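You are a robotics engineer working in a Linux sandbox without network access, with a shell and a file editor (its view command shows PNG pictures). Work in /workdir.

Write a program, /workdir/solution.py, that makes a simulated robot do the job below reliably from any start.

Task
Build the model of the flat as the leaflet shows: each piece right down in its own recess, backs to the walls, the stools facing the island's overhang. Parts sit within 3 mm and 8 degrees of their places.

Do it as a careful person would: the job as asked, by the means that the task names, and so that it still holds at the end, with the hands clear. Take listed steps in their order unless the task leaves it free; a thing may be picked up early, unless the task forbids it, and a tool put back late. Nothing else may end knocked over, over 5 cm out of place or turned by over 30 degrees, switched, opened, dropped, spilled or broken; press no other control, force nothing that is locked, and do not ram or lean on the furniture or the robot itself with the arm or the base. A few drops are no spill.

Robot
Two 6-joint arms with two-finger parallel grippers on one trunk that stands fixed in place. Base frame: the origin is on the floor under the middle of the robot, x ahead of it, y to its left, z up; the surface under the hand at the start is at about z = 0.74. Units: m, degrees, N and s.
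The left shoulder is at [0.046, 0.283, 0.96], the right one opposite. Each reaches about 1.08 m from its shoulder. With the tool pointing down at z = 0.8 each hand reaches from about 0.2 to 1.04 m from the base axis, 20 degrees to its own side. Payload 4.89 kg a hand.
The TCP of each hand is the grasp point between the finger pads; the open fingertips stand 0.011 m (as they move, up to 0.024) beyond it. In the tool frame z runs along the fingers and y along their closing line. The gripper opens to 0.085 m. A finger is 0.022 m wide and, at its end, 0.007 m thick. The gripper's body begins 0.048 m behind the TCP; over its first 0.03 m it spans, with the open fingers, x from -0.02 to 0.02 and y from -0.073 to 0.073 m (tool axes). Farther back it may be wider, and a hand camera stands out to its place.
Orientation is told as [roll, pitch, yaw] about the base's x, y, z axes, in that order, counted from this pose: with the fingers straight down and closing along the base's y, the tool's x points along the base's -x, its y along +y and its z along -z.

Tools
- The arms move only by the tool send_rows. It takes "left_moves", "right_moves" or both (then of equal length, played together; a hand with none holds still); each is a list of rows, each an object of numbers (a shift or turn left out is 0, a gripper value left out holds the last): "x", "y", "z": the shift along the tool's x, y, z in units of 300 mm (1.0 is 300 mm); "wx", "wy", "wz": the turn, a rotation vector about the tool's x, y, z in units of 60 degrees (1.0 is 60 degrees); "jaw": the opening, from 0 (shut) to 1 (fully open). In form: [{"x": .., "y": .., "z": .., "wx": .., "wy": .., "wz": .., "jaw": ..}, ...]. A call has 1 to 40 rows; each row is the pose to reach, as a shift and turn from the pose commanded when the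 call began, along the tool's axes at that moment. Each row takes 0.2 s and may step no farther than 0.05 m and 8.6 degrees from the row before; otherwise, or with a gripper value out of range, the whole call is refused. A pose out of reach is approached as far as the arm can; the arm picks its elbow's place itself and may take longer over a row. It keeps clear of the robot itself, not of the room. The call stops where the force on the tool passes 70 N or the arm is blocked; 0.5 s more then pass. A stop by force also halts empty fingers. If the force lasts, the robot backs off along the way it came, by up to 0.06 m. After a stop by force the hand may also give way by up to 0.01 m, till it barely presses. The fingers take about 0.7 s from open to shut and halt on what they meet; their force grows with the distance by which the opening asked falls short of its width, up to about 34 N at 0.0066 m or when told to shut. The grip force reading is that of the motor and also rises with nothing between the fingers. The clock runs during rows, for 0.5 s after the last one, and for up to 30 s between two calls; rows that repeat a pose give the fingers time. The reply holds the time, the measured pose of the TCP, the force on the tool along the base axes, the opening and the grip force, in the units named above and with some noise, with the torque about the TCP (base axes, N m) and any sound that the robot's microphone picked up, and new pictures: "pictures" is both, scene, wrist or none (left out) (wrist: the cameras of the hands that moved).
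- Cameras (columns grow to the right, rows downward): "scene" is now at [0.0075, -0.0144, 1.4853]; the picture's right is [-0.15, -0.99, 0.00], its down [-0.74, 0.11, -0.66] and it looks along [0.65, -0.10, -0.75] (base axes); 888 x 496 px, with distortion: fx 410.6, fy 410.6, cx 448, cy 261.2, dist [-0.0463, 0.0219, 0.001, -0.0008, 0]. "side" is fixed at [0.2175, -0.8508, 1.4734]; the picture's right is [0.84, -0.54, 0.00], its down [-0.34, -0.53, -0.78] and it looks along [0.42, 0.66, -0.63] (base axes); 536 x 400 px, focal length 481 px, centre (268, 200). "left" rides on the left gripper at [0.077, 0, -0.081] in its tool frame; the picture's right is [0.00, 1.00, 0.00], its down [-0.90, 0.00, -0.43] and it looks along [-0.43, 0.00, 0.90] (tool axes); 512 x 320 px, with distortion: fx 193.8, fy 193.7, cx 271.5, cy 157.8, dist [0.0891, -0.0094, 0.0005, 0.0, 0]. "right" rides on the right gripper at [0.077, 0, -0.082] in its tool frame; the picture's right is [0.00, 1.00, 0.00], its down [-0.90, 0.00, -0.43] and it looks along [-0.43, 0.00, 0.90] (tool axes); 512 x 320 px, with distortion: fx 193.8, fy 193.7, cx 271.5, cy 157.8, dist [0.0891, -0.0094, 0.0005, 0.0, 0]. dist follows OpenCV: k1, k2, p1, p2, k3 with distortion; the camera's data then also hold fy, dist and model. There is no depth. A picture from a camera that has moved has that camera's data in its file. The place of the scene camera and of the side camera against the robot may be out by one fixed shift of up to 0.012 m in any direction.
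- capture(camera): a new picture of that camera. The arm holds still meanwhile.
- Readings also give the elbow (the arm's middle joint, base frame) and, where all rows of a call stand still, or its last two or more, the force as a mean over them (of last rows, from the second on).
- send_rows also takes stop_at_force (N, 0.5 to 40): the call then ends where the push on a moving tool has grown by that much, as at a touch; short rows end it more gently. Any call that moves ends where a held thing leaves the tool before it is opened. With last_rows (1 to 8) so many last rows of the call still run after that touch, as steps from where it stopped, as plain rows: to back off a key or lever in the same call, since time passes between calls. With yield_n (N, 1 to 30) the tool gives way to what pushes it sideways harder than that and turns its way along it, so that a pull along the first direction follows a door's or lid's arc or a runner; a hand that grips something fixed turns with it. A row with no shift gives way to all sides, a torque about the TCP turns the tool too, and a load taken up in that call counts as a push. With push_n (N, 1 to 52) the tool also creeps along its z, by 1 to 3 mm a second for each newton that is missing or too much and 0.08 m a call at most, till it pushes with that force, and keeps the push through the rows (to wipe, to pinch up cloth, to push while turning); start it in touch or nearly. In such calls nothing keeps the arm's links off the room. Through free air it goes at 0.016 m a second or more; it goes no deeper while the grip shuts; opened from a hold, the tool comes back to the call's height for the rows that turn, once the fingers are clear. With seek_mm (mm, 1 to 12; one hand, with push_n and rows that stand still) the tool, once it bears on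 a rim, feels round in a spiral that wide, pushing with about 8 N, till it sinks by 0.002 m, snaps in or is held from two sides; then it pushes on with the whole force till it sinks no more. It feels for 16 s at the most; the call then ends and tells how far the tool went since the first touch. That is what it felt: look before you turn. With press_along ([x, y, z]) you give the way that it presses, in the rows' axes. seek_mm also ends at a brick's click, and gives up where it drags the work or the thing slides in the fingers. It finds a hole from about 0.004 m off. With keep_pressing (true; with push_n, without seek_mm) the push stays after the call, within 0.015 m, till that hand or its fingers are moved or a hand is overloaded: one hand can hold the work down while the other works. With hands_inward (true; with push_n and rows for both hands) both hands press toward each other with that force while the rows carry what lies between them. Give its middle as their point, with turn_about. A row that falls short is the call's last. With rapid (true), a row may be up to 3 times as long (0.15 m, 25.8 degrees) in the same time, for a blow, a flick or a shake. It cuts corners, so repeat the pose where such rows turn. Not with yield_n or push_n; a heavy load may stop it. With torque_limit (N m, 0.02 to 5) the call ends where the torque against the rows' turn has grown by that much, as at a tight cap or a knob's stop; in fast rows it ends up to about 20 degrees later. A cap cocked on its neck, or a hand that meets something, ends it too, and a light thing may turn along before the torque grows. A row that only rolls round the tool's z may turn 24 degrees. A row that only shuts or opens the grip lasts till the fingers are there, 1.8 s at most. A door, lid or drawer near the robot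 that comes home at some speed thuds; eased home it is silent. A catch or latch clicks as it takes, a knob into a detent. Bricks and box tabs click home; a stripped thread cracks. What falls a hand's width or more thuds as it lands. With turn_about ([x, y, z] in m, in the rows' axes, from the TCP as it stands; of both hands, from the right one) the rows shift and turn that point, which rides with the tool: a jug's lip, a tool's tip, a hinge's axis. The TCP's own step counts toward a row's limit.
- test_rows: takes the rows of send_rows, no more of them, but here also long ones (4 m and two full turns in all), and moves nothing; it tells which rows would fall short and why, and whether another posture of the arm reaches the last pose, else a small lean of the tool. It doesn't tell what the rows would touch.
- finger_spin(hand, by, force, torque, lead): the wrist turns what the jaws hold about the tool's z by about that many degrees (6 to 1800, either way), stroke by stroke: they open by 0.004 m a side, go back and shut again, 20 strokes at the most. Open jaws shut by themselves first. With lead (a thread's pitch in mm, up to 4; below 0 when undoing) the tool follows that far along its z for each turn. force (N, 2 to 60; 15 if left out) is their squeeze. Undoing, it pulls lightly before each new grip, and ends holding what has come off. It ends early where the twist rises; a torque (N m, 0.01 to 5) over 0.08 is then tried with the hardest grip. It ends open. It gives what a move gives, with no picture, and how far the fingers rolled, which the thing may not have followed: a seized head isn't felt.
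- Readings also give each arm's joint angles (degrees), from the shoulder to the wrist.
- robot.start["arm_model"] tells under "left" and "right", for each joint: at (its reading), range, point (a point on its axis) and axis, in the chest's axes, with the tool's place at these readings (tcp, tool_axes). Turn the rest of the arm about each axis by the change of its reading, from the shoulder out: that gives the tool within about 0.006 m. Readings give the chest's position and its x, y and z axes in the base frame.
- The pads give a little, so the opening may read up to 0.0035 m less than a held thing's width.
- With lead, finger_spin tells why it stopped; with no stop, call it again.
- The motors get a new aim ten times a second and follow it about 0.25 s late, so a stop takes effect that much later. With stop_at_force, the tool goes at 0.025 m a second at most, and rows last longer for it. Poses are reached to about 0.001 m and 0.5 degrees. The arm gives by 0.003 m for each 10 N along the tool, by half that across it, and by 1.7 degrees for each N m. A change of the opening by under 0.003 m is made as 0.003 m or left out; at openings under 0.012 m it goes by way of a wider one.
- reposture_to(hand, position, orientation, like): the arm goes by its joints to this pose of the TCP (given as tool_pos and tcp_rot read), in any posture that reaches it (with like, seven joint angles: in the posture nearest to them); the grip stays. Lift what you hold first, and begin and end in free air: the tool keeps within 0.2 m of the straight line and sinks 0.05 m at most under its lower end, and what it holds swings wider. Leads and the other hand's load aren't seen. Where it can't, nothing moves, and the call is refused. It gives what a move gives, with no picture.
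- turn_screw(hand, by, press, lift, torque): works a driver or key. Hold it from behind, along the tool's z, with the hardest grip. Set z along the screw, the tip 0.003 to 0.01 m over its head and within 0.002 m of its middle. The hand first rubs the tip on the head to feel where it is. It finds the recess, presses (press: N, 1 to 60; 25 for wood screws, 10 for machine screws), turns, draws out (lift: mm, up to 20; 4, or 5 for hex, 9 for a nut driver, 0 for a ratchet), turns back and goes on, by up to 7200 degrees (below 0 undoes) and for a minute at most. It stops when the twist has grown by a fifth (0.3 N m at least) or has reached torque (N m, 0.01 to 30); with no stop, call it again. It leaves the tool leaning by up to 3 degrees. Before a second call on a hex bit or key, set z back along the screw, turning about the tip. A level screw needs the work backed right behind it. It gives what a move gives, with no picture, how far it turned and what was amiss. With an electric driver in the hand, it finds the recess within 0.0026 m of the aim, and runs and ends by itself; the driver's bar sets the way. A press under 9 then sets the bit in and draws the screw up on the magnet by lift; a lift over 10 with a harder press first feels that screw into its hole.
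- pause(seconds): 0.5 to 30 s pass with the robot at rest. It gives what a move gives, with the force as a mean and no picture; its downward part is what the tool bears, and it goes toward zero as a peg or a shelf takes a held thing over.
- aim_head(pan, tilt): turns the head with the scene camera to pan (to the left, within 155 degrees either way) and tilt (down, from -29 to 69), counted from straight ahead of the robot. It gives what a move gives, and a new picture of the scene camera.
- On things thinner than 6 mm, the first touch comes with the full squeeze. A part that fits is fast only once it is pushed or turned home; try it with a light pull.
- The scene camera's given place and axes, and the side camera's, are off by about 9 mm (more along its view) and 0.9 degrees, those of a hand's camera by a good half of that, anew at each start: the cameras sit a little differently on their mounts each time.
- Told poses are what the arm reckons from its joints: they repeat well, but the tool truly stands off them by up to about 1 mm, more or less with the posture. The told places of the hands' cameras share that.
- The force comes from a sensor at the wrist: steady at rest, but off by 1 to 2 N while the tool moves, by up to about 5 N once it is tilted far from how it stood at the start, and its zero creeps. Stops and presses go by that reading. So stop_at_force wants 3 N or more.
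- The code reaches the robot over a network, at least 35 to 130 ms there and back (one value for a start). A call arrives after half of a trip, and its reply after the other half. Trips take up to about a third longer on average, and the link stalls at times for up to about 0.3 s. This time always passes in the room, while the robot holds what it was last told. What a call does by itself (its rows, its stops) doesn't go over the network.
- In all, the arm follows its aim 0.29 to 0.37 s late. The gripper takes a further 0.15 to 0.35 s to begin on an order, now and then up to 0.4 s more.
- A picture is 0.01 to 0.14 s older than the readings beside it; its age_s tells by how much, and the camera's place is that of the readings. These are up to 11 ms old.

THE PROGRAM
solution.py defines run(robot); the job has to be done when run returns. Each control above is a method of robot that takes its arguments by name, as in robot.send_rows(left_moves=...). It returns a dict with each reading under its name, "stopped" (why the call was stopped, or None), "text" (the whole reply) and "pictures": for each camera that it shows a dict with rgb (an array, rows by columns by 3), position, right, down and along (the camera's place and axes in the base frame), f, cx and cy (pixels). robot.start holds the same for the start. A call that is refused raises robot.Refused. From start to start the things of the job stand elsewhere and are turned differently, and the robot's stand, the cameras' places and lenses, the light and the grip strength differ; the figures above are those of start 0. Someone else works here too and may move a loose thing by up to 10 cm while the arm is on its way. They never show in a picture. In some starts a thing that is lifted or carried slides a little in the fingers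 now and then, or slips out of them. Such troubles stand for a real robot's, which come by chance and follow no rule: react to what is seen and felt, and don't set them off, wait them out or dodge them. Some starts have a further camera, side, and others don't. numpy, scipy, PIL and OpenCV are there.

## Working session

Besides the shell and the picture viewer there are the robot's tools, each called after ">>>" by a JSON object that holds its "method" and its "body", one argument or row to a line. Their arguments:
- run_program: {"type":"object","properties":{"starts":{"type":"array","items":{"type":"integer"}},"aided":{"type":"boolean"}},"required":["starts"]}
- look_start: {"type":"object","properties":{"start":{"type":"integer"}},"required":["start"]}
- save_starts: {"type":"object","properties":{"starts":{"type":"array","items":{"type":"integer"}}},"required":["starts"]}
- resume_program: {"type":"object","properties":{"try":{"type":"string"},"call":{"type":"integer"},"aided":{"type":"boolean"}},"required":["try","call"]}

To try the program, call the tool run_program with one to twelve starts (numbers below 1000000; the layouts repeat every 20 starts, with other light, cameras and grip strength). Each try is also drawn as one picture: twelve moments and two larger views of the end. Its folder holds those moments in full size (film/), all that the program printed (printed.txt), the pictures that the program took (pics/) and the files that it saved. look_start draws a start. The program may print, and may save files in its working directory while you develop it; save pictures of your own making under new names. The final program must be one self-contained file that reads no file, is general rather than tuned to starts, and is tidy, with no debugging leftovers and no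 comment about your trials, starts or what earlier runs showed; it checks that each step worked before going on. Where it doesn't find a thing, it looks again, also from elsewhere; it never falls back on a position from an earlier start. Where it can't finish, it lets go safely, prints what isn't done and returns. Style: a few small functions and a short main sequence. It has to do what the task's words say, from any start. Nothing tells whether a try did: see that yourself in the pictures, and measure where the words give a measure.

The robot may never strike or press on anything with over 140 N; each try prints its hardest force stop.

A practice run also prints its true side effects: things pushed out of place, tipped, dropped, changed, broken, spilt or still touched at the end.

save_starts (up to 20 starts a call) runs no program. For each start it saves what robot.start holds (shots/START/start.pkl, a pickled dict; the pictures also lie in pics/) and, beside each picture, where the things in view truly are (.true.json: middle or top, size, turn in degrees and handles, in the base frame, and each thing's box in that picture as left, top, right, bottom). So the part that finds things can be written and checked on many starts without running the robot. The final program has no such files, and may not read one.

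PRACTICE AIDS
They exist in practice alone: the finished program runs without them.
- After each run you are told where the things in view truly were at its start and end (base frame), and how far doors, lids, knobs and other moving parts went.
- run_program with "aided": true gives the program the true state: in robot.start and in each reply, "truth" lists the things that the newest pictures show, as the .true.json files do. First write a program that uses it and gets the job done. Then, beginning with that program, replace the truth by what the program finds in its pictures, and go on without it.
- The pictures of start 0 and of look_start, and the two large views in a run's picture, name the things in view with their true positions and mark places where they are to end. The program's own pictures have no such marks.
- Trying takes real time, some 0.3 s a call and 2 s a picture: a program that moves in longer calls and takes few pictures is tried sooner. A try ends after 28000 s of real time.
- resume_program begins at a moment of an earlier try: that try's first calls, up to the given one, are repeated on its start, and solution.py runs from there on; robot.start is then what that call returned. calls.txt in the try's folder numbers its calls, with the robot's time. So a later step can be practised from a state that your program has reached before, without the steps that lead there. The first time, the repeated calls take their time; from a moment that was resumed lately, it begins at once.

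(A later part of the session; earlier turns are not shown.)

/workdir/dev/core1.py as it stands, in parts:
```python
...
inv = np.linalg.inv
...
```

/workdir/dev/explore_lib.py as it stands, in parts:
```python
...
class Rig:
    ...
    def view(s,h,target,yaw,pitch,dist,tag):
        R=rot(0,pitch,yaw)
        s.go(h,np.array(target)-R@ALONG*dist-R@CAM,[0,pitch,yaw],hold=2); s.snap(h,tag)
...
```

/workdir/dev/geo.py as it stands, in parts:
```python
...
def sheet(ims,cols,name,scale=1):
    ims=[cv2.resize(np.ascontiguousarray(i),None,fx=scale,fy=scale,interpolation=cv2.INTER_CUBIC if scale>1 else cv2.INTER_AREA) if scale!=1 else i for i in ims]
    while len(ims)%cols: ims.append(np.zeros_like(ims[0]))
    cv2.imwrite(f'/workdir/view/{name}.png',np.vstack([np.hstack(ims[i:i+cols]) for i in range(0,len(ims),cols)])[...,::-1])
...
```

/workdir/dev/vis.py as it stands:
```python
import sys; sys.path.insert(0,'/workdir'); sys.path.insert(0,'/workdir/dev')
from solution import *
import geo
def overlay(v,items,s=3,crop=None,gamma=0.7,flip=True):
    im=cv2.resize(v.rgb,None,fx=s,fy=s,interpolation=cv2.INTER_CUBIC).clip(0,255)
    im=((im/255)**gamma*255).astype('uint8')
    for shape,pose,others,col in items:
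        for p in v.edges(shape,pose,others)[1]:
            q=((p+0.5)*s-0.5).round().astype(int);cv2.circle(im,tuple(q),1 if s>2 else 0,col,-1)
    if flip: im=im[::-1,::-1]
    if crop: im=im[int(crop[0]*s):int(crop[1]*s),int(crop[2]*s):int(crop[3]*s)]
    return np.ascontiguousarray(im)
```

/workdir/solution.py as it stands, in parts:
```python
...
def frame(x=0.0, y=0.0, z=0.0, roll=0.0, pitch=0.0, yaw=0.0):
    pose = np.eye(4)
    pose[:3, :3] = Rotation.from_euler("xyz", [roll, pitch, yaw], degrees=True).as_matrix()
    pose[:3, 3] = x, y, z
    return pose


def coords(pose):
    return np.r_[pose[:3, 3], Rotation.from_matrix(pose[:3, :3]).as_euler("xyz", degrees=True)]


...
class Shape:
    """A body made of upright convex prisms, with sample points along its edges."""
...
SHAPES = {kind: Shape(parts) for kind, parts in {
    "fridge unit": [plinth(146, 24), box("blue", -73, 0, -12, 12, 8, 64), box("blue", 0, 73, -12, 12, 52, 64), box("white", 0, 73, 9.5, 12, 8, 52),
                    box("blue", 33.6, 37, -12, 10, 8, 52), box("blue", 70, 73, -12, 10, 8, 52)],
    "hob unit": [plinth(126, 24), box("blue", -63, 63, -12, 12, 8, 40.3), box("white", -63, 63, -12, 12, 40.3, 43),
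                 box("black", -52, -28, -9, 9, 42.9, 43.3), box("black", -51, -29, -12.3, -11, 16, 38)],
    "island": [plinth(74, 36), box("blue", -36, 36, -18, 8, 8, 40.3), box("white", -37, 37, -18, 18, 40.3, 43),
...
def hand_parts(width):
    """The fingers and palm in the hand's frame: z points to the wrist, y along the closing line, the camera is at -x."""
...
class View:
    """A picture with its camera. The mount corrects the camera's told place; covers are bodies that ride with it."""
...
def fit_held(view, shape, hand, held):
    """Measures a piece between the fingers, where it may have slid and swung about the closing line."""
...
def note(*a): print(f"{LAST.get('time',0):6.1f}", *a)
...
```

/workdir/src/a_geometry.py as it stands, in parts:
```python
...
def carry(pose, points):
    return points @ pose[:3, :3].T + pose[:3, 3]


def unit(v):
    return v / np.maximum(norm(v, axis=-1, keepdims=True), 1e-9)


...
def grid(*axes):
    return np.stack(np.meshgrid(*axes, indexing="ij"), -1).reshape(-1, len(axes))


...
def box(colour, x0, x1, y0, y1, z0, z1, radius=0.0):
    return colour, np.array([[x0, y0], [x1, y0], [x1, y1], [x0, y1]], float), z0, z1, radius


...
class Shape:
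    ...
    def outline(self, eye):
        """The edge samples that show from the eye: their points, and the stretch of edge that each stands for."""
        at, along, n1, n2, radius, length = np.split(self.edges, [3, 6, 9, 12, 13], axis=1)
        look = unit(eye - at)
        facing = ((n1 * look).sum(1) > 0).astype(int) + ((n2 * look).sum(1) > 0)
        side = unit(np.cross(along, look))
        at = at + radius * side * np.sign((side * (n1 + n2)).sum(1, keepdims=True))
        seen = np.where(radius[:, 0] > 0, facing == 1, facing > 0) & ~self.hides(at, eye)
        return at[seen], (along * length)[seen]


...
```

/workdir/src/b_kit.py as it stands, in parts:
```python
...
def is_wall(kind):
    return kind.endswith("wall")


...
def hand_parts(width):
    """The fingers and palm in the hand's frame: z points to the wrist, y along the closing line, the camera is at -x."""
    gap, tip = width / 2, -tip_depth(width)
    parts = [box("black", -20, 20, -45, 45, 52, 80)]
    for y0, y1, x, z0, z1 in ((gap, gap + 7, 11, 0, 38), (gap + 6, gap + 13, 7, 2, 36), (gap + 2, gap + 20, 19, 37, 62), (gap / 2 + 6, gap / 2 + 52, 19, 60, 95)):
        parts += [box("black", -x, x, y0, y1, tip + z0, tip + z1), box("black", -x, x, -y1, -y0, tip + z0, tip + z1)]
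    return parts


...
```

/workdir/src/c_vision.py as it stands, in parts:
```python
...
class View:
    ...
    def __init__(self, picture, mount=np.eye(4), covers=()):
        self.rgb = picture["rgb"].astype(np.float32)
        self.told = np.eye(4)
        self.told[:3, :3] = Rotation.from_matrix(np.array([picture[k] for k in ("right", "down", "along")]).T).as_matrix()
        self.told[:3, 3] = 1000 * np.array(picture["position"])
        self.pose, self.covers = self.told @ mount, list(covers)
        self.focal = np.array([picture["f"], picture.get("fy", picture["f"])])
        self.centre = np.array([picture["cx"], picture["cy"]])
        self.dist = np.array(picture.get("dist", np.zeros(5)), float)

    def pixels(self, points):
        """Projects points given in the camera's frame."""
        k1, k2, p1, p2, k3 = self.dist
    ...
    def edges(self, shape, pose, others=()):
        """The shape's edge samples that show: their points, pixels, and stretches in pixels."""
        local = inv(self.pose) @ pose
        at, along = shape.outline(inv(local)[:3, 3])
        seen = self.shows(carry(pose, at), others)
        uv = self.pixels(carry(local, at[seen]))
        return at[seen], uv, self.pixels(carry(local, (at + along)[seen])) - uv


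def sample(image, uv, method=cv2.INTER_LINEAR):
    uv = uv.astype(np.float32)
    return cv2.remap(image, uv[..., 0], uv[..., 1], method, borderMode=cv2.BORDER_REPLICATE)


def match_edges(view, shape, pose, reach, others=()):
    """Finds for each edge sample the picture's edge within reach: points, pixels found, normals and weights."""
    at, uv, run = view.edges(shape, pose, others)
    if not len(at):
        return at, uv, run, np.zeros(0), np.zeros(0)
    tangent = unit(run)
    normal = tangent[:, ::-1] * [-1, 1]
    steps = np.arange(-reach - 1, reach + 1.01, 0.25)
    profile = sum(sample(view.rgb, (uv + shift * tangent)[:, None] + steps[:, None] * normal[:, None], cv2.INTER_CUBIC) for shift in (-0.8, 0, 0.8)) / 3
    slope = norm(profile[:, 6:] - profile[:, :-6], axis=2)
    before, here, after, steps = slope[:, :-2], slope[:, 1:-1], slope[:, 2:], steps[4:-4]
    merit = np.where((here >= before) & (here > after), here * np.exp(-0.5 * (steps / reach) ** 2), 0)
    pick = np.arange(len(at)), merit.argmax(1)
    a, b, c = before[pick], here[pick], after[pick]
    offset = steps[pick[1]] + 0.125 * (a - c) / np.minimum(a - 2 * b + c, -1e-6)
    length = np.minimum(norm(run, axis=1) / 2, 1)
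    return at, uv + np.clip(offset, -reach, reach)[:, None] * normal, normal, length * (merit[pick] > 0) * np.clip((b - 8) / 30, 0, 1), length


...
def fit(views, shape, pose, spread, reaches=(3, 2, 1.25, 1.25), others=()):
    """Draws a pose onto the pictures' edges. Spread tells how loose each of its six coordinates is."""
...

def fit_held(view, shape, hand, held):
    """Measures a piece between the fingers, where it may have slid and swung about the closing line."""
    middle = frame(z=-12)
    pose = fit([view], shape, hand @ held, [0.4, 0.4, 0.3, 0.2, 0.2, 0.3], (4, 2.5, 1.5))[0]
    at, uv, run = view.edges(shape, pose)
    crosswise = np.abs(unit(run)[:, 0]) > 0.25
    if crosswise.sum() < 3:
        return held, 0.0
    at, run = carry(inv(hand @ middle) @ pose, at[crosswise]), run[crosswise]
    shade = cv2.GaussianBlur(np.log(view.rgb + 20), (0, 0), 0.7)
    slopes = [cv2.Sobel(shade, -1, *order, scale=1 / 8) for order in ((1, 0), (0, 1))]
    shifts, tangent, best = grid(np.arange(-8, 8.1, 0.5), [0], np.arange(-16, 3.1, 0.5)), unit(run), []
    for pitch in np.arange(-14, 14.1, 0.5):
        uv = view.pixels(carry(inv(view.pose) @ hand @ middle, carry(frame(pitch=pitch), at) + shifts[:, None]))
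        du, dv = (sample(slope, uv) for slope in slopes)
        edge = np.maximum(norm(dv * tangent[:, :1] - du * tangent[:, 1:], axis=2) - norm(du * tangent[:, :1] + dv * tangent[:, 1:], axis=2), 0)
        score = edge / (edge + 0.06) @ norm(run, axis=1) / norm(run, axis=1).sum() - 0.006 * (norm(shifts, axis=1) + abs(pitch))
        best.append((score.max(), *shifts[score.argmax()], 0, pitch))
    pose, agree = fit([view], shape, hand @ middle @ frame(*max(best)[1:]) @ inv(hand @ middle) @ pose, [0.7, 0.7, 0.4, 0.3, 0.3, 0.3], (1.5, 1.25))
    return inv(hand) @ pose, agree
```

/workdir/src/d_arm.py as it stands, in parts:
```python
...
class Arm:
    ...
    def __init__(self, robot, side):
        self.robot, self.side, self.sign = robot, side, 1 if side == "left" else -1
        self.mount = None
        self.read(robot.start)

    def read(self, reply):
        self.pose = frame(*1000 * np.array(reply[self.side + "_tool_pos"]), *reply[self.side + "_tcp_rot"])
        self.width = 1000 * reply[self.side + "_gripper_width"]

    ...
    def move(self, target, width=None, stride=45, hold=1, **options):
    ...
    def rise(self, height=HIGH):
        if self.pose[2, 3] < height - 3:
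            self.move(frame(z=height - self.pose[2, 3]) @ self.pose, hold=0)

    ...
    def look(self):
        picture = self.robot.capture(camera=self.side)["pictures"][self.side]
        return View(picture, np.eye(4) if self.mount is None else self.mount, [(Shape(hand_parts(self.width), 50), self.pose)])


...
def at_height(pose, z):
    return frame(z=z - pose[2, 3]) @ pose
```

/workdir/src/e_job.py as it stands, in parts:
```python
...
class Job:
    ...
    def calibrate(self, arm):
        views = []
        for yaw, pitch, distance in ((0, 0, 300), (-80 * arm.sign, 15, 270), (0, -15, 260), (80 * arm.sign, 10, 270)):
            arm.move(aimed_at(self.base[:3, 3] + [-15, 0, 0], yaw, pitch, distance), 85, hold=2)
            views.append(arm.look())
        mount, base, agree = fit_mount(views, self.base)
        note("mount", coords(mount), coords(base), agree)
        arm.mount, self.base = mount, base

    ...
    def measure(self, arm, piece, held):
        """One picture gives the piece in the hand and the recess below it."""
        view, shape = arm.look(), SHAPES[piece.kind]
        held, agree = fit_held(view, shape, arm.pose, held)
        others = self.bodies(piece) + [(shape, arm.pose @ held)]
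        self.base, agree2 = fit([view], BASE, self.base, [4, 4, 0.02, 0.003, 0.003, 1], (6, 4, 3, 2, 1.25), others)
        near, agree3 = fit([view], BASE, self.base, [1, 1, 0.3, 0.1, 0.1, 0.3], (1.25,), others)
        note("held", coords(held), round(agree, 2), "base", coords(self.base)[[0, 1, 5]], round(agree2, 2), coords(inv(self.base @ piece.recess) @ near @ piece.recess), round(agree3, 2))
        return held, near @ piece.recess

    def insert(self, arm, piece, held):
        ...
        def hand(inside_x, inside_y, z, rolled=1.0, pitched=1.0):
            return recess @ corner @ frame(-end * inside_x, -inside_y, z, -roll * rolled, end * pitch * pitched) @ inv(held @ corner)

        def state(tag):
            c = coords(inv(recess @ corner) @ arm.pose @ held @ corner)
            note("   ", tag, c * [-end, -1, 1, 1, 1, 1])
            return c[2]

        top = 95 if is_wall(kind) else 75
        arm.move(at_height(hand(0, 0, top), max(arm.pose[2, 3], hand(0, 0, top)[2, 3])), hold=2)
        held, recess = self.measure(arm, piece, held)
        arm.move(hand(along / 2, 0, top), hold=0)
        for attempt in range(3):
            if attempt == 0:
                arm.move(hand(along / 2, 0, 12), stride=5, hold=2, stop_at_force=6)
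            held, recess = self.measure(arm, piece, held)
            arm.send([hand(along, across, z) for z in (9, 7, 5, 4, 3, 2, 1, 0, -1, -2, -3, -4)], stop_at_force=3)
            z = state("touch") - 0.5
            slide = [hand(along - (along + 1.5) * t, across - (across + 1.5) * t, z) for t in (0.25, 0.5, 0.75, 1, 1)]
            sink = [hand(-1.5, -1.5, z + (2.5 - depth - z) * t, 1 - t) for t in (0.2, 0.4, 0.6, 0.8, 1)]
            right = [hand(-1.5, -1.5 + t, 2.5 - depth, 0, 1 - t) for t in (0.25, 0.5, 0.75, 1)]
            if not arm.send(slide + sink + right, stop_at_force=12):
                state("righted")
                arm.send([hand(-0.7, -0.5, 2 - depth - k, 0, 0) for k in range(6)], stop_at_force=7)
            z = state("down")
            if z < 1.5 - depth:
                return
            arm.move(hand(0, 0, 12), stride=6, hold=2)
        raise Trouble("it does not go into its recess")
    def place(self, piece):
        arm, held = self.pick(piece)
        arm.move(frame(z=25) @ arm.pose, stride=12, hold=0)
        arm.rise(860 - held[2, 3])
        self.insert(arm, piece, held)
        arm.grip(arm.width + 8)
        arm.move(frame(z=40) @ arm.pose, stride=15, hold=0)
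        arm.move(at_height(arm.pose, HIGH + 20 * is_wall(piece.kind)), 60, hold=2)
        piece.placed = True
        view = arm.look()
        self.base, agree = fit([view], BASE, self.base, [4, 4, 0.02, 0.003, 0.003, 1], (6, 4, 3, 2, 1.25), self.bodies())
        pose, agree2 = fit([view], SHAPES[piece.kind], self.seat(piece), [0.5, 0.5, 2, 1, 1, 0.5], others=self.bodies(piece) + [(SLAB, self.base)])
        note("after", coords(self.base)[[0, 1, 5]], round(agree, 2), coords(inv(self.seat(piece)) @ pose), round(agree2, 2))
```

```bash
cd /workdir/src; python - <<'EOF'
s=open('d_arm.py').read()
s=s.replace('''        self.mount = None
        self.read(robot.start)

    def read(self, reply):
        self.pose = frame(*1000 * np.array(reply[self.side + "_tool_pos"]), *reply[self.side + "_tcp_rot"])
''','''        self.mount, self.bias = None, np.zeros(3)
        self.read(robot.start)

    def read(self, reply):
        self.pose = frame(*1000 * np.array(reply[self.side + "_tool_pos"]) + self.bias, *reply[self.side + "_tcp_rot"])
''')
s=s.replace('''        return View(picture, np.eye(4) if self.mount is None else self.mount, [(Shape(hand_parts(self.width), 50), self.pose)])
''','''        view = View(picture, np.eye(4) if self.mount is None else self.mount)
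        if self.mount is not None:
            self.pose = view.told @ inv(self.camera)
        view.covers = [(Shape(hand_parts(self.width), 50), self.pose)]
        return view

    def align(self, poses, views):
        """Splits the gap between the hand's readings and its camera's told places into a part that turns with the hand and a fixed one."""
        rows = np.vstack([np.c_[pose[:3, :3], np.eye(3)] for pose in poses] + [0.2 * np.eye(6)[3:]])
        gaps = np.concatenate([(view.told - pose)[:3, 3] for pose, view in zip(poses, views)] + [np.zeros(3)])
        self.camera = np.eye(4)
        self.camera[:3, 3], self.bias = np.split(np.linalg.lstsq(rows, gaps, rcond=None)[0], 2)
        self.camera[:3, :3] = Rotation.from_matrix([(inv(pose) @ view.told)[:3, :3] for pose, view in zip(poses, views)]).mean().as_matrix()
''')
open('d_arm.py','w').write(s)
s=open('e_job.py').read()
s=s.replace('''        views = []
        for yaw, pitch''','''        poses, views = [], []
        for yaw, pitch''').replace('''            views.append(arm.look())
        mount''','''            poses.append(arm.pose)
            views.append(arm.look())
        arm.align(poses, views)
        mount''').replace('note("mount", coords(mount), coords(base), agree)','note("mount", arm.side, coords(mount), coords(base), agree, coords(arm.camera), arm.bias)')
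open('e_job.py','w').write(s)
EOF
cat > ../build.sh <<'EOF'
#!/bin/bash
cd /workdir/src; cat a_*.py b_*.py c_*.py d_*.py e_*.py ${1:-z_dev.py} > ../solution.py
EOF
chmod +x ../build.sh; ../build.sh; cd ../dev; python - <<'EOF'
from vis import *
L=pickle.load(open('../runs/011_start0/log.pkl','rb'))
CAM=frame(-77.05,0,81.35,154.5,0,90)
ims=[]
for kind,G,rng in [('hob unit',frame(0,0,-45,0,0,180),range(6,13)),('stool',frame(0,0,-44.5,0,0,-90),range(16,23)),('window wall',frame(0,0,-84.4),range(26,33))]:
  for i in rng:
    t,p,pose,w,m=L[i];pose=View(p).told@inv(CAM);v=View(p,m,[(Shape(hand_parts(w),50),pose)]);t0=time.time()
    G2,q=fit_held(v,SHAPES[kind],pose,G);print(kind,t,coords(G2),round(q,2),round(time.time()-t0,2))
    if kind[0]=='w':
        im=overlay(v,[(SHAPES[kind],pose@G2,(),(255,0,0))],5);ims.append(np.vstack([im[25:300,1110:1310],im[1100:1350,1110:1310]]))
geo.sheet(ims,7,'a')
EOF
```

```text
hob unit shut [ -0.71   0.31 -45.05   0.13   0.02 179.98] 0.93 1.04
hob unit held [  -0.47    0.32  -45.3     0.09    0.31 -179.99] 0.92 1.01
hob unit above [  -0.5     0.37  -45.5     0.1     0.6  -179.98] 0.92 1.05
hob unit above [  -0.73    0.4   -45.25    0.07    0.32 -179.96] 0.92 1.03
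hob unit above [  -0.73    0.4   -45.26    0.07    0.33 -179.97] 0.93 1.01
hob unit above [  -0.73    0.41  -45.28    0.05    0.33 -179.98] 0.93 1.0
hob unit above [  -0.53    0.36  -45.54    0.08    0.57 -180.  ] 0.93 0.98
stool shut [ -0.52   0.   -45.73   0.1   -0.   -90.03] 0.71 0.28
stool held [ -0.97   0.14 -44.34   1.13  -0.05 -90.03] 0.79 0.27
stool above [ -7.34   0.23 -44.71  -8.96  -0.01 -90.02] 0.53 0.28
stool above [ -0.2    0.31 -45.69   1.52   0.01 -90.04] 0.61 0.27
stool above [ -6.13   0.25 -46.51  -6.92   0.01 -90.01] 0.52 0.29
stool above [ -5.19   0.51 -46.69  -4.42   0.04 -90.05] 0.67 0.28
stool above [ -7.56   0.15 -44.39  -7.93   0.   -90.01] 0.44 0.29
window wall shut [  0.66   0.24 -88.46  -0.1    0.39  -0.29] 0.86 0.67
window wall held [  0.51   0.33 -83.29  -0.09   0.35  -0.18] 0.84 0.69
window wall above [ -0.02   0.19 -91.39  -0.17   0.77  -0.34] 0.89 0.69
window wall above [ -2.66   0.4  -84.74   0.02   2.62  -0.09] 0.82 0.72
window wall above [  6.82   0.28 -86.72  -0.08  -3.81  -0.09] 0.84 0.73
window wall above [ -7.19   0.29 -91.83  -0.11   0.99  -0.23] 0.72 0.71
window wall above [ -7.19   0.49 -90.66   0.09   6.4   -0.22] 0.82 0.7
```

View /workdir/view/a.png

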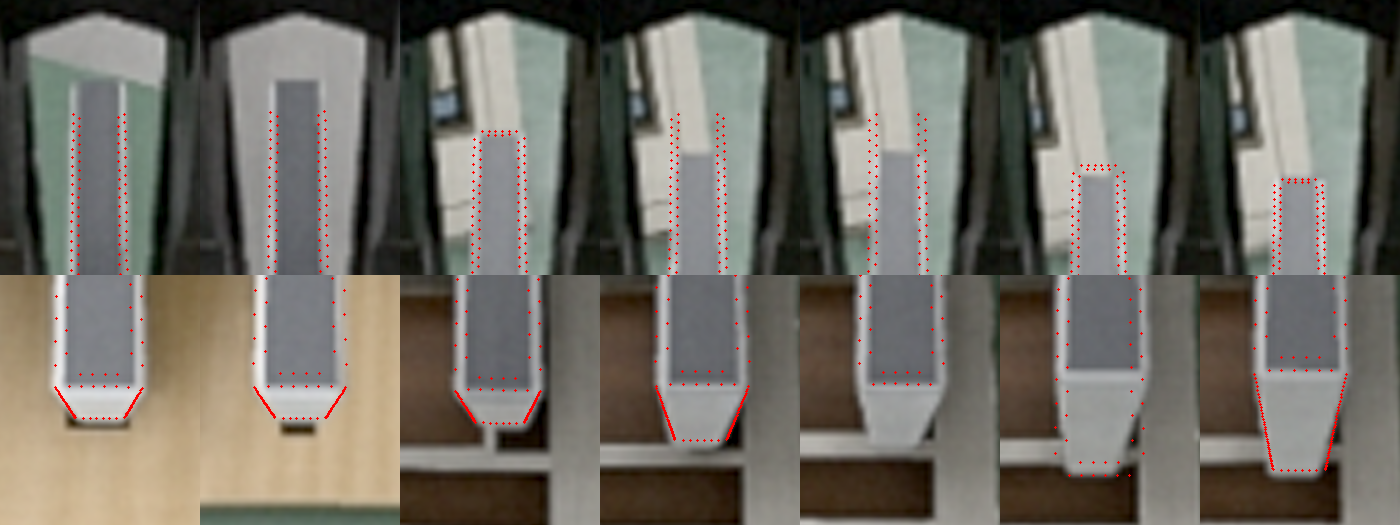

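```bash
cd /workdir/src; python - <<'EOF'
s=open('a_geometry.py').read()
s=s.replace('''        """The edge samples that show from the eye: their points, and the stretch of edge that each stands for."""''','''        """The edge samples that show from the eye: their points, the stretch of edge that each stands for, and whether it is a mere crease."""''')
s=s.replace("return at[seen], (along * length)[seen]","return at[seen], (along * length)[seen], facing[seen] == 2")
open('a_geometry.py','w').write(s)
s=open('b_kit.py').read()
s=s.replace('box("black", -20, 20, -45, 45, 52, 80)','box("black", -20, 20, -45, 45, 57, 80)')
open('b_kit.py','w').write(s)
s=open('c_vision.py').read()
s=s.replace('''their points, pixels, and stretches in pixels."""''','''their points, pixels, stretches in pixels, and which are creases."""''')
s=s.replace("at, along = shape.outline","at, along, crease = shape.outline").replace("(at + along)[seen])) - uv\n","(at + along)[seen])) - uv, crease[seen]\n")
s=s.replace("    at, uv, run = view.edges(shape, pose, others)\n","    at, uv, run, crease = view.edges(shape, pose, others)\n")
s=s.replace("    length = np.minimum(norm(run, axis=1) / 2, 1)\n","    length = np.minimum(norm(run, axis=1) / 2, 1) * np.where(crease, 0.4, 1)\n")
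s=s[:s.index('def fit_held')]+'''def edge_strength(view, uv, tangent):
    """How clearly the picture has an edge along the tangent at these pixels, from 0 to 1."""
    du, dv = (sample(slope, uv) for slope in view.slopes)
    edge = np.maximum(norm(dv * tangent[:, :1] - du * tangent[:, 1:], axis=2) - norm(du * tangent[:, :1] + dv * tangent[:, 1:], axis=2), 0)
    return edge / (edge + 0.04)


def fit_held(views, shape, hand, held):
    """Measures a piece that may have slid and swung between the fingers, from the edges that stand still in two pictures."""
    view, middle = views[-1], hand @ frame(z=-12)
    at, uv, run, crease = view.edges(shape, hand @ held)
    crosswise = np.abs(unit(run)[:, 0]) > 0.25
    at, tangent = carry(inv(middle) @ hand @ held, at[crosswise]), unit(run[crosswise])
    weight = (norm(run, axis=1) * np.where(crease, 0.4, 1))[crosswise]

    def best(moves):
        angle, (x, y, z) = np.radians(moves[:, 2:]), at.T
        points = np.stack(np.broadcast_arrays(x * np.cos(angle) + z * np.sin(angle) + moves[:, :1], y, z * np.cos(angle) - x * np.sin(angle) + moves[:, 1:2]), -1)
        uv = view.pixels(carry(inv(view.pose) @ middle, points))
        score = np.minimum(*(edge_strength(v, uv, tangent) for v in views)) @ weight / weight.sum()
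        pick = np.argmax(score - 0.005 * np.abs(moves).sum(1))
        return score[pick] - 0.005 * np.abs(moves[pick]).sum(), score[pick], *moves[pick]

    _, score, dx, dz, swing = max(best(grid(np.arange(-6, 6.1, 0.5), np.arange(-16, 3.1, 0.5), [a])) for a in np.arange(-12, 12.1, 0.5))
    pose, agree = fit([view], shape, middle @ frame(dx, 0, dz, 0, swing) @ inv(middle) @ hand @ held, [0.5, 0.5, 0.5, 0.3, 0.3, 0.3], (1.5, 1.25))
    return inv(hand) @ pose, score


'''
s=s.replace('''        self.dist = np.array(picture.get("dist", np.zeros(5)), float)
''','''        self.dist = np.array(picture.get("dist", np.zeros(5)), float)
        shade = cv2.GaussianBlur(np.log(self.rgb + 25), (0, 0), 0.6)
        self.slopes = [cv2.Sobel(shade, -1, *order, scale=1 / 8) for order in ((1, 0), (0, 1))]
''')
open('c_vision.py','w').write(s)
s=open('e_job.py').read()
s=s.replace('''        held, agree = fit_held(view, shape, arm.pose, held)
''','''        held, agree = fit_held([self.last_view, view], shape, arm.pose, held)
        self.last_view = view
''')
s=s.replace('''        arm.move(at_height(hand(0, 0, top), max(arm.pose[2, 3], hand(0, 0, top)[2, 3])), hold=2)
        held, recess = self.measure(arm, piece, held)
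        arm.move(hand(along / 2, 0, top), hold=0)
''','''        arm.move(frame(-22, 14) @ hand(0, 0, top + 10), hold=1)
        self.last_view = arm.look()
        arm.move(hand(0, 0, top), hold=2)
        held, recess = self.measure(arm, piece, held)
        arm.move(hand(along / 2, 0, top - 10), hold=0)
''').replace("top = 95 if is_wall(kind) else 75","top = 95")
s=s.replace('''            z = state("touch") - 0.5
''','''            z = state("touch")
            held = frame(z=-max(0, z + 0.5)) @ held
            z = min(z, -0.5) - 0.6
''')
s=s.replace('''        arm.rise(860 - held[2, 3])
''','''        arm.rise(860 - held[2, 3])
        arm.look()
''')
open('e_job.py','w').write(s)
EOF
../build.sh; cd ../dev; python - <<'EOF'
from vis import *
L=pickle.load(open('../runs/011_start0/log.pkl','rb'))
CAM=frame(-77.05,0,81.35,154.5,0,90)
def V(i):
    t,p,pose,w,m=L[i];pose=View(p).told@inv(CAM);return View(p,m,[(Shape(hand_parts(w),50),pose)])
for kind,G,rng in [('hob unit',frame(0,0,-45,0,0,180),range(7,10)),('stool',frame(0,0,-44.5,0,0,-90),range(17,23)),('window wall',frame(0,0,-84.4),range(27,33))]:
  for i in rng:
    v=V(i);t0=time.time()
    G2,q=fit_held([V(i-1 if kind!='stool' else 16),v],SHAPES[kind],v.covers[0][1],G);print(kind,L[i][0],coords(G2),round(q,2),round(time.time()-t0,2))
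EOF
```

```text
hob unit held [  -0.42    0.31  -45.35    0.1     0.31 -179.99] 0.75 1.12
hob unit above [  -0.03    0.32  -46.03    0.11    1.11 -179.93] 0.73 1.18
hob unit above [  -0.65    0.36  -45.34    0.1     0.42 -179.97] 0.77 1.21
stool held [ -0.39   0.11 -45.86   0.03  -0.05 -90.02] 0.6 0.29
stool above [  0.16   0.31 -46.72  -0.06   0.   -90.02] 0.6 0.28
stool above [ -0.05   0.25 -46.21   0.44  -0.   -90.02] 0.56 0.26
stool above [ -0.79   0.21 -45.43   0.03   0.   -90.02] 0.56 0.27
stool above [ -0.54   0.33 -45.46   0.11   0.   -90.03] 0.56 0.26
stool above [ -0.53   0.25 -45.47   0.11   0.   -90.02] 0.52 0.26
window wall held [  0.17   0.24 -84.35  -0.13   0.03  -0.19] 0.7 0.88
window wall above [  5.53   0.03 -81.27  -0.02  -3.41   0.1 ] 0.66 0.9
window wall above [  5.09   0.17 -82.74  -0.07  -7.83  -0.13] 0.71 0.91
window wall above [  6.71   0.15 -82.23  -0.06  -3.92  -0.23] 0.75 0.85
window wall above [  6.68   0.1  -82.08  -0.03  -3.81  -0.25] 0.61 0.88
window wall above [  8.69   0.1  -83.54  -0.04  -4.45  -0.16] 0.72 0.89
```

>>> {"method": "run_program", "body": {
  "starts": [0],
  "aided": true
}}

```text
start 0: the program ran to its end; ended at 395 s after 245 calls; force stops 0; side effects: fm long wall is still touched; picture: runs/012_start0/film.png
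truly, at the start (base frame, m): model base middle [0.665, -0.151, 0.751], turned -87.0 degrees; model hob unit middle [0.433, -0.194, 0.761], turned -102.0 degrees; model fridge unit middle [0.503, -0.416, 0.772], turned 103.0 degrees; model island middle [0.502, -0.19, 0.768], turned -89.0 degrees; model stool middle [0.494, -0.108, 0.762], turned 66.0 degrees; model stool middle [0.435, 0.032, 0.762], turned 142.0 degrees; model tv unit middle [0.467, 0.14, 0.761], turned -79.0 degrees; model sofa middle [0.533, 0.196, 0.758], turned 79.0 degrees; large model table middle [0.437, -0.053, 0.752], turned 134.0 degrees; small model table middle [0.518, -0.034, 0.754], turned -132.0 degrees; model balcony wall middle [0.749, 0.221, 0.792], turned -108.0 degrees; model window wall middle [0.752, -0.534, 0.792], turned -67.0 degrees; panelled model wall middle [0.797, 0.205, 0.792], turned -108.0 degrees; blue model wall middle [0.654, 0.252, 0.792], turned -108.0 degrees; marble model wall middle [0.706, -0.553, 0.792], turned -67.0 degrees; cream model wall middle [0.702, 0.236, 0.792], turned -108.0 degrees
truly, at the end (base frame, m): model base middle [0.665, -0.151, 0.751], turned -87.0 degrees; model hob unit middle [0.688, -0.338, 0.775], turned -177.0 degrees; model fridge unit middle [0.604, -0.281, 0.786], turned 93.0 degrees; model island middle [0.71, -0.247, 0.782], turned 3.0 degrees; model stool middle [0.729, -0.21, 0.776], turned 2.0 degrees; model stool middle [0.685, -0.212, 0.776], turned 3.0 degrees; model tv unit middle [0.732, -0.089, 0.775], turned -88.0 degrees; model sofa middle [0.598, -0.059, 0.772], turned 92.0 degrees; large model table middle [0.648, -0.081, 0.766], turned -177.0 degrees; small model table middle [0.644, -0.03, 0.768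], turned -88.0 degrees; model balcony wall middle [0.749, 0.221, 0.792], turned -108.0 degrees; model window wall middle [0.752, -0.534, 0.792], turned -67.0 degrees; panelled model wall middle [0.754, -0.034, 0.818], turned 93.0 degrees; blue model wall middle [0.654, 0.252, 0.792], turned -108.0 degrees; marble model wall middle [0.706, -0.553, 0.792], turned -67.0 degrees; cream model wall middle [0.702, 0.236, 0.792], turned -108.0 degrees
  -0.      0.   -136.41] 0.8655529017733621
 324.4 shut 29.6
        pic 62
        pic 63
        pic 64
 331.2 held [  1.85   0.31 -36.42  -0.14   4.15 179.75] 0.74 base [ 663.69 -151.02  -87.49] 0.98 [ 0.06 -0.02  0.15 -0.    0.01  0.01] 0.98
        pic 65
 337.5 held [  1.79   0.41 -36.53  -0.13   4.01 179.73] 0.69 base [ 663.93 -150.61  -87.49] 0.98 [ 0.11 -0.04  0.12  0.   -0.01  0.  ] 0.98
 341.9     touch [ 2.39  2.39 -3.68 -6.88  6.85 -0.15]
 345.4     righted [ 0.07  0.15 -5.29 -0.11  0.31  0.02]
 347.4     down [-0.15  0.09 -9.41 -0.01  0.11  0.03]
        pic 66
 352.2 after [ 663.96 -150.75  -87.46] 0.99 [ 0.11  0.27 -0.51 -0.43  0.18  0.  ] 0.93
 352.2 grip panelled wall left [ 23.     0.   -84.74   0.     0.     0.  ] 22.0 8
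        pic 67
        pic 68
        pic 69
        pic 70
 372.0 mount left [-1.44  5.2   6.33  0.21  0.39 -0.56] [ 663.92 -152.75  763.75    0.      0.    -87.17] 0.5342257236253116 [-76.76   0.01  81.7  154.5   -0.01  90.01] [-0.29 -1.04  0.19]
        pic 71
 375.4 track panelled wall [796.59 205.11 751.99  -0.13  -0.    71.85] 0.6413909809014047
        pic 72
 376.9 track panelled wall [797.33 204.89 751.99   0.01  -0.    71.45] 0.47892794522605003
 380.6 shut 8.200000000000001
        pic 73
        pic 74
        pic 75
 389.7 held [ 22.51  -0.01 -86.98   0.22   0.1    0.02] 0.86 base [ 664.83 -153.81  -87.04] 0.82 [-0.03  0.03 -0.   -0.01 -0.02  0.  ] 0.82
        pic 76
 395.1 held [ 36.78  -0.12 -83.62   0.28 -11.79  -0.04] 0.81 base [ 665.43 -153.92  -87.03] 0.84 [-0.03 -0.04 -0.07 -0.01 -0.04  0.01] 0.83
Traceback (most recent call last):
  File "solution.py", line 635, in run
    job.place(piece)
    ~~~~~~~~~^^^^^^^
  File "solution.py", line 586, in place
    self.insert(arm, piece, held)
    ~~~~~~~~~~~^^^^^^^^^^^^^^^^^^
  File "solution.py", line 565, in insert
    arm.send([hand(along, across, z) for z in (9, 7, 5, 4, 3, 2, 1, 0, -1, -2, -3, -4)], stop_at_force=3)
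    ~~~~~~~~^^^^^^^^^^^^^^^^^^^^^^^^^^^^^^^^^^^^^^^^^^^^^^^^^^^^^^^^^^^^^^^^^^^^^^^^^^^^^^^^^^^^^^^^^^^^^
  File "solution.py", line 362, in send
    reply = self.robot.send_rows(**{self.side + "_moves": rows}, **options)
  File "solution.py", line 605, in call
    r = getattr(s.r, name)(**k)
Refused: row 1 steps farther than a row can; nothing moved
```

```bash
cat /workdir/runs/012*/printed.txt | grep -v '^        pic'
```

```text
   0.0 grip fridge unit right [  -0.     -0.    -64.36    0.      0.   -180.  ] 38.0 8
  15.2 mount right [ 0.66 -1.92 -9.14  0.26  0.4   0.31] [ 664.49 -150.58  762.39    0.      0.    -87.4 ] 0.9806415326873718 [-76.98   0.07  81.51 154.48  -0.02  90.  ] [-1.13  0.55 -0.19]
  18.2 track fridge unit [ 502.27 -415.62  740.05    0.     -0.    102.54] 0.9055561692909326
  19.9 track fridge unit [ 502.55 -415.76  740.1     0.      0.01  102.52] 0.9254666471222908
  23.8 shut 24.1
  29.9 held [   0.84    0.1   -65.71    0.14    3.6  -180.  ] 0.52 base [ 665.05 -150.7   -87.43] 0.99 [ 0.14  0.13  0.22 -0.04  0.02 -0.01] 0.99
  36.8 held [   1.11    0.02  -66.22    0.11    4.06 -179.81] 0.64 base [ 664.81 -150.79  -87.38] 0.98 [ 0.08  0.1   0.08 -0.02  0.   -0.02] 0.98
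  41.7     touch [ 2.57  1.89 -3.32 -6.78  2.05  0.1 ]
  45.3     righted [-1.94 -0.29 -5.86  0.02  0.06  0.08]
  47.2       stop stopped in row 6 (right hand): the force on the tool changed by as much as was asked; the  [0.4, 0.7, -0.9] [-0.11, -0.01, 0.03]
  47.2     down [-0.09 -0.19 -7.35 -0.08  0.56 -0.03]
  51.3 after [ 664.74 -150.43  -87.44] 0.98 [-0.32  0.08  0.41 -0.31 -0.14 -0.03] 0.92
  51.3 grip hob unit right [  -0.     -0.    -44.36    0.      0.   -180.  ] 38.0 8
  57.6 track hob unit [ 432.38 -193.66  740.01    0.     -0.   -102.22] 0.9874352771607993
  59.3 track hob unit [ 431.42 -192.97  740.2     0.     -0.   -102.35] 0.9163803625203274
  63.4 shut 24.1
  70.7 held [ -0.49   0.25 -49.46   0.15   0.5  179.93] 0.73 base [ 664.54 -150.41  -87.41] 0.97 [-0.01  0.01  0.04 -0.01  0.    0.01] 0.97
  77.1 held [ -0.66   0.24 -49.16   0.15   0.05 179.95] 0.76 base [ 664.43 -150.66  -87.43] 0.99 [0.   0.   0.02 0.   0.01 0.  ] 0.99
  81.6     touch [ 1.89  3.1  -2.44 -7.15  1.83  0.17]
  85.2     righted [-0.37  0.53 -7.5  -0.05  0.84 -0.32]
  87.6       stop stopped in row 6 (right hand): the force on the tool changed by as much as was asked; the  [0.6, 0.1, -0.2] [0.05, -0.05, 0.01]
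  87.6     down [-0.79 -0.31 -7.77  0.05 -0.16 -0.02]
  91.7 after [ 664.38 -150.67  -87.48] 0.99 [ 0.18  0.13 -0.03 -0.41 -0.06  0.01] 0.98
  91.7 grip island right [  0.     0.   -43.32   0.     0.     0.  ] 50.0 8
  95.5 track island [ 501.73 -189.21  740.01    0.     -0.    -89.05] 0.9126194478389033
  97.2 track island [ 501.65 -189.62  740.02    0.     -0.    -89.18] 0.882885543044467
 102.3 shut 35.7
 110.0 held [  0.4    0.39 -42.77  -0.16  -0.6    0.  ] 0.68 base [ 664.27 -150.54  -87.49] 0.98 [ 0.02  0.01 -0.05  0.01 -0.01  0.  ] 0.98
 116.5 held [  0.36   0.46 -42.79  -0.13  -0.54  -0.06] 0.68 base [ 664.43 -150.43  -87.56] 0.97 [-0.08 -0.    0.09 -0.   -0.01  0.  ] 0.97
 120.9     touch [ 2.2   2.28 -3.96 -6.73 -4.24  0.16]
 124.5     righted [-0.14 -0.59 -4.99 -0.03 -0.03 -0.  ]
 126.5     down [-0.19 -0.45 -8.49 -0.23 -0.23  0.  ]
 131.6 after [ 664.13 -150.38  -87.49] 0.98 [-0.14  0.22 -0.08 -0.4   0.01 -0.04] 0.91
 131.6 grip stool right [ -0.     0.   -44.63   0.     0.    90.  ] 32.0 4.274198924052712
 134.2 track stool [ 492.93 -107.61  740.     -0.      0.     66.04] 0.8073701559517751
 135.9 track stool [ 493.22 -107.7   740.     -0.     -0.     65.45] 0.7925858932910428
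 140.1 shut 18.0
 147.2 held [  0.25   0.26 -46.42  -0.76  -0.16  90.23] 0.71 base [ 664.11 -150.53  -87.53] 0.97 [-0.02 -0.01 -0.09 -0.   -0.01  0.  ] 0.98
 152.7 held [  0.47   0.36 -47.65   1.12  -0.15  90.23] 0.68 base [ 664.46 -150.6   -87.6 ] 0.97 [ 0.01  0.04  0.15 -0.01  0.    0.02] 0.97
 156.5       stop stopped in row 12 (right hand): the force on the tool changed by as much as was asked; the [0.0, -0.3, 1.5] [0.04, 0.04, 0.01]
 156.5     touch [ 2.94  2.78 -3.56 -7.26 -7.14 -0.04]
 160.1     righted [-0.74  0.65 -4.28 -0.37 -0.44  0.32]
 162.2       stop stopped in row 6 (right hand): the force on the tool changed by as much as was asked; the  [2.1, -4.0, -0.4] [-0.17, -0.15, 0.04]
 162.2     down [-0.53  0.62 -9.72 -0.37 -0.04  0.01]
 167.2 after [ 664.46 -150.56  -87.51] 0.99 [-0.22  0.1  -0.86 -0.23 -0.26  0.03] 0.86
 167.2 grip stool right [ -0.     0.   -44.63   0.     0.    90.  ] 32.0 4.274198924052939
 172.1 track stool [434.28  32.79 740.    -0.    -0.   141.18] 0.8262271087736105
 173.8 track stool [433.44  32.5  739.99  -0.     0.   141.86] 0.7639608271628792
 177.7 shut 18.0
 186.7 held [  1.62   0.29 -44.44  -3.02   0.16  90.05] 0.73 base [ 664.34 -150.51  -87.55] 0.98 [ 0.01 -0.   -0.13  0.   -0.01  0.01] 0.98
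 192.4 held [  1.51   0.34 -44.02  -2.96   0.15  90.05] 0.72 base [ 664.59 -150.74  -87.5 ] 0.96 [-0.01 -0.01 -0.08 -0.   -0.   -0.01] 0.96
 195.7       stop stopped in row 12 (right hand): the force on the tool changed by as much as was asked; the [-0.5, 1.3, 0.7] [-0.06, -0.04, 0.0]
 195.7     touch [ 2.11  2.46 -1.3  -6.89 -7.03 -0.17]
 199.3     righted [-0.66  0.31 -4.32 -0.56  0.05  0.25]
 201.2       stop stopped in row 6 (right hand): the force on the tool changed by as much as was asked; the  [2.0, -0.7, -0.4] [-0.03, -0.2, 0.03]
 201.2     down [-0.66  0.46 -6.87 -0.06 -0.15 -0.16]
 205.6 after [ 664.58 -150.73  -87.53] 0.98 [-0.09  0.07 -0.35 -0.22 -0.2  -0.02] 0.79
 205.6 grip sofa right [  0.     0.   -35.74   0.     0.     0.  ] 46.0 8
 211.9 track sofa [532.63 196.36 739.97   0.     0.    79.32] 0.8243876883042223
 213.6 track sofa [531.98 196.61 740.08   0.    -0.    79.41] 0.8022433618360738
 218.3 shut 32.0
 224.8 held [ -0.5    0.24 -35.7   -0.01  -0.31  -0.24] 0.71 base [ 663.84 -150.8   -87.54] 0.99 [-0.05  0.05  0.07 -0.01 -0.01  0.  ] 0.99
 231.1 held [ -0.59   0.24 -35.64  -0.1   -0.19  -0.33] 0.76 base [ 663.74 -150.74  -87.53] 0.98 [-0.04  0.06  0.06 -0.    0.01  0.01] 0.98
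 235.5     touch [ 3.17  2.17 -4.27 -7.08 -3.24 -0.08]
 239.1     righted [-0.25 -0.76 -5.02 -0.3  -0.4  -0.01]
 241.6       stop stopped in row 6 (right hand): the force on the tool changed by as much as was asked; the  [0.0, 2.8, 0.0] [0.09, -0.07, 0.01]
 241.6     down [-0.24 -0.3  -8.52  0.1  -0.3  -0.01]
 246.3 after [ 663.71 -151.15  -87.49] 0.97 [-0.37 -0.2  -0.04  0.39  0.03  0.09] 0.78
 246.3 grip tv unit right [  -0.     -0.    -36.69    0.      0.   -180.  ] 30.0 8
 248.8 track tv unit [465.82 140.61 740.01  -0.     0.   -79.06] 0.8803022331052092
 250.5 track tv unit [465.89 140.87 740.04   0.     0.   -79.06] 0.9729422959561449
 254.6 shut 16.0
 261.5 held [   0.08    0.27  -36.61   -0.05   -0.01 -179.97] 0.73 base [ 663.71 -151.03  -87.48] 0.99 [-0.09 -0.03 -0.1   0.01 -0.03  0.01] 0.98
 267.1 held [   0.89    0.32  -37.66   -0.01    0.92 -179.98] 0.7 base [ 663.74 -150.67  -87.51] 0.98 [ 0.09  0.02  0.08  0.01  0.02 -0.01] 0.98
 270.6     touch [ 2.94  1.93 -4.11 -7.03  4.5   0.32]
 274.2     righted [ 0.55  0.07 -5.82 -0.12  0.6   0.23]
 276.2     down [ 0.61  0.07 -9.09  0.28  0.3  -0.06]
 281.1 after [ 663.71 -151.    -87.47] 0.99 [ 0.08  0.04 -0.01 -0.08 -0.01 -0.19] 0.92
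 281.1 grip small table right [  -0.     -0.    -37.47    0.      0.   -180.  ] 36.0 7.0
 283.7 track small table [ 517.71  -33.58  740.      0.     -0.   -131.51] 0.8236085973623924
 285.4 track small table [ 517.44  -33.35  739.99    0.      0.   -130.89] 0.777844103488969
 289.0 shut 21.8
 295.5 held [  1.2    0.11 -37.75   0.28   3.91 179.81] 0.63 base [ 663.58 -151.    -87.48] 0.97 [ 0.07 -0.02  0.12  0.    0.   -0.  ] 0.97
 301.6 held [  0.56   0.01 -37.31   0.27   4.43 179.8 ] 0.56 base [ 663.71 -150.88  -87.49] 0.98 [ 0.   -0.02  0.01  0.01  0.01  0.  ] 0.98
 305.8       stop stopped in row 12 (right hand): the force on the tool changed by as much as was asked; the [-1.1, -1.1, 0.6] [0.09, -0.15, 0.01]
 305.8     touch [ 2.34  2.52 -2.97 -7.01  7.36 -0.07]
 309.3     righted [-0.67 -0.65 -5.36 -0.23 -0.08  0.46]
 311.3     down [-0.55 -0.35 -7.97  0.27 -0.08 -0.1 ]
 316.2 after [ 663.76 -150.95  -87.47] 0.99 [-0.02  0.14  0.03 -0.2  -0.05  0.01] 0.83
 316.2 grip large table right [  -0.     -0.    -35.92    0.      0.   -180.  ] 44.0 4.999999999999659
 319.0 track large table [ 436.33  -51.94  740.      0.     -0.   -136.04] 0.9469919099355529
 320.7 track large table [ 436.11  -51.63  740.01   -0.      0.   -136.41] 0.8655529017733621
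 324.4 shut 29.6
 331.2 held [  1.85   0.31 -36.42  -0.14   4.15 179.75] 0.74 base [ 663.69 -151.02  -87.49] 0.98 [ 0.06 -0.02  0.15 -0.    0.01  0.01] 0.98
 337.5 held [  1.79   0.41 -36.53  -0.13   4.01 179.73] 0.69 base [ 663.93 -150.61  -87.49] 0.98 [ 0.11 -0.04  0.12  0.   -0.01  0.  ] 0.98
 341.9     touch [ 2.39  2.39 -3.68 -6.88  6.85 -0.15]
 345.4     righted [ 0.07  0.15 -5.29 -0.11  0.31  0.02]
 347.4     down [-0.15  0.09 -9.41 -0.01  0.11  0.03]
 352.2 after [ 663.96 -150.75  -87.46] 0.99 [ 0.11  0.27 -0.51 -0.43  0.18  0.  ] 0.93
 352.2 grip panelled wall left [ 23.     0.   -84.74   0.     0.     0.  ] 22.0 8
 372.0 mount left [-1.44  5.2   6.33  0.21  0.39 -0.56] [ 663.92 -152.75  763.75    0.      0.    -87.17] 0.5342257236253116 [-76.76   0.01  81.7  154.5   -0.01  90.01] [-0.29 -1.04  0.19]
 375.4 track panelled wall [796.59 205.11 751.99  -0.13  -0.    71.85] 0.6413909809014047
 376.9 track panelled wall [797.33 204.89 751.99   0.01  -0.    71.45] 0.47892794522605003
 380.6 shut 8.200000000000001
 389.7 held [ 22.51  -0.01 -86.98   0.22   0.1    0.02] 0.86 base [ 664.83 -153.81  -87.04] 0.82 [-0.03  0.03 -0.   -0.01 -0.02  0.  ] 0.82
 395.1 held [ 36.78  -0.12 -83.62   0.28 -11.79  -0.04] 0.81 base [ 665.43 -153.92  -87.03] 0.84 [-0.03 -0.04 -0.07 -0.01 -0.04  0.01] 0.83
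Traceback (most recent call last):
  File "solution.py", line 635, in run
    job.place(piece)
    ~~~~~~~~~^^^^^^^
  File "solution.py", line 586, in place
    self.insert(arm, piece, held)
    ~~~~~~~~~~~^^^^^^^^^^^^^^^^^^
  File "solution.py", line 565, in insert
    arm.send([hand(along, across, z) for z in (9, 7, 5, 4, 3, 2, 1, 0, -1, -2, -3, -4)], stop_at_force=3)
    ~~~~~~~~^^^^^^^^^^^^^^^^^^^^^^^^^^^^^^^^^^^^^^^^^^^^^^^^^^^^^^^^^^^^^^^^^^^^^^^^^^^^^^^^^^^^^^^^^^^^^
  File "solution.py", line 362, in send
    reply = self.robot.send_rows(**{self.side + "_moves": rows}, **options)
  File "solution.py", line 605, in call
    r = getattr(s.r, name)(**k)
Refused: row 1 steps farther than a row can; nothing moved
```

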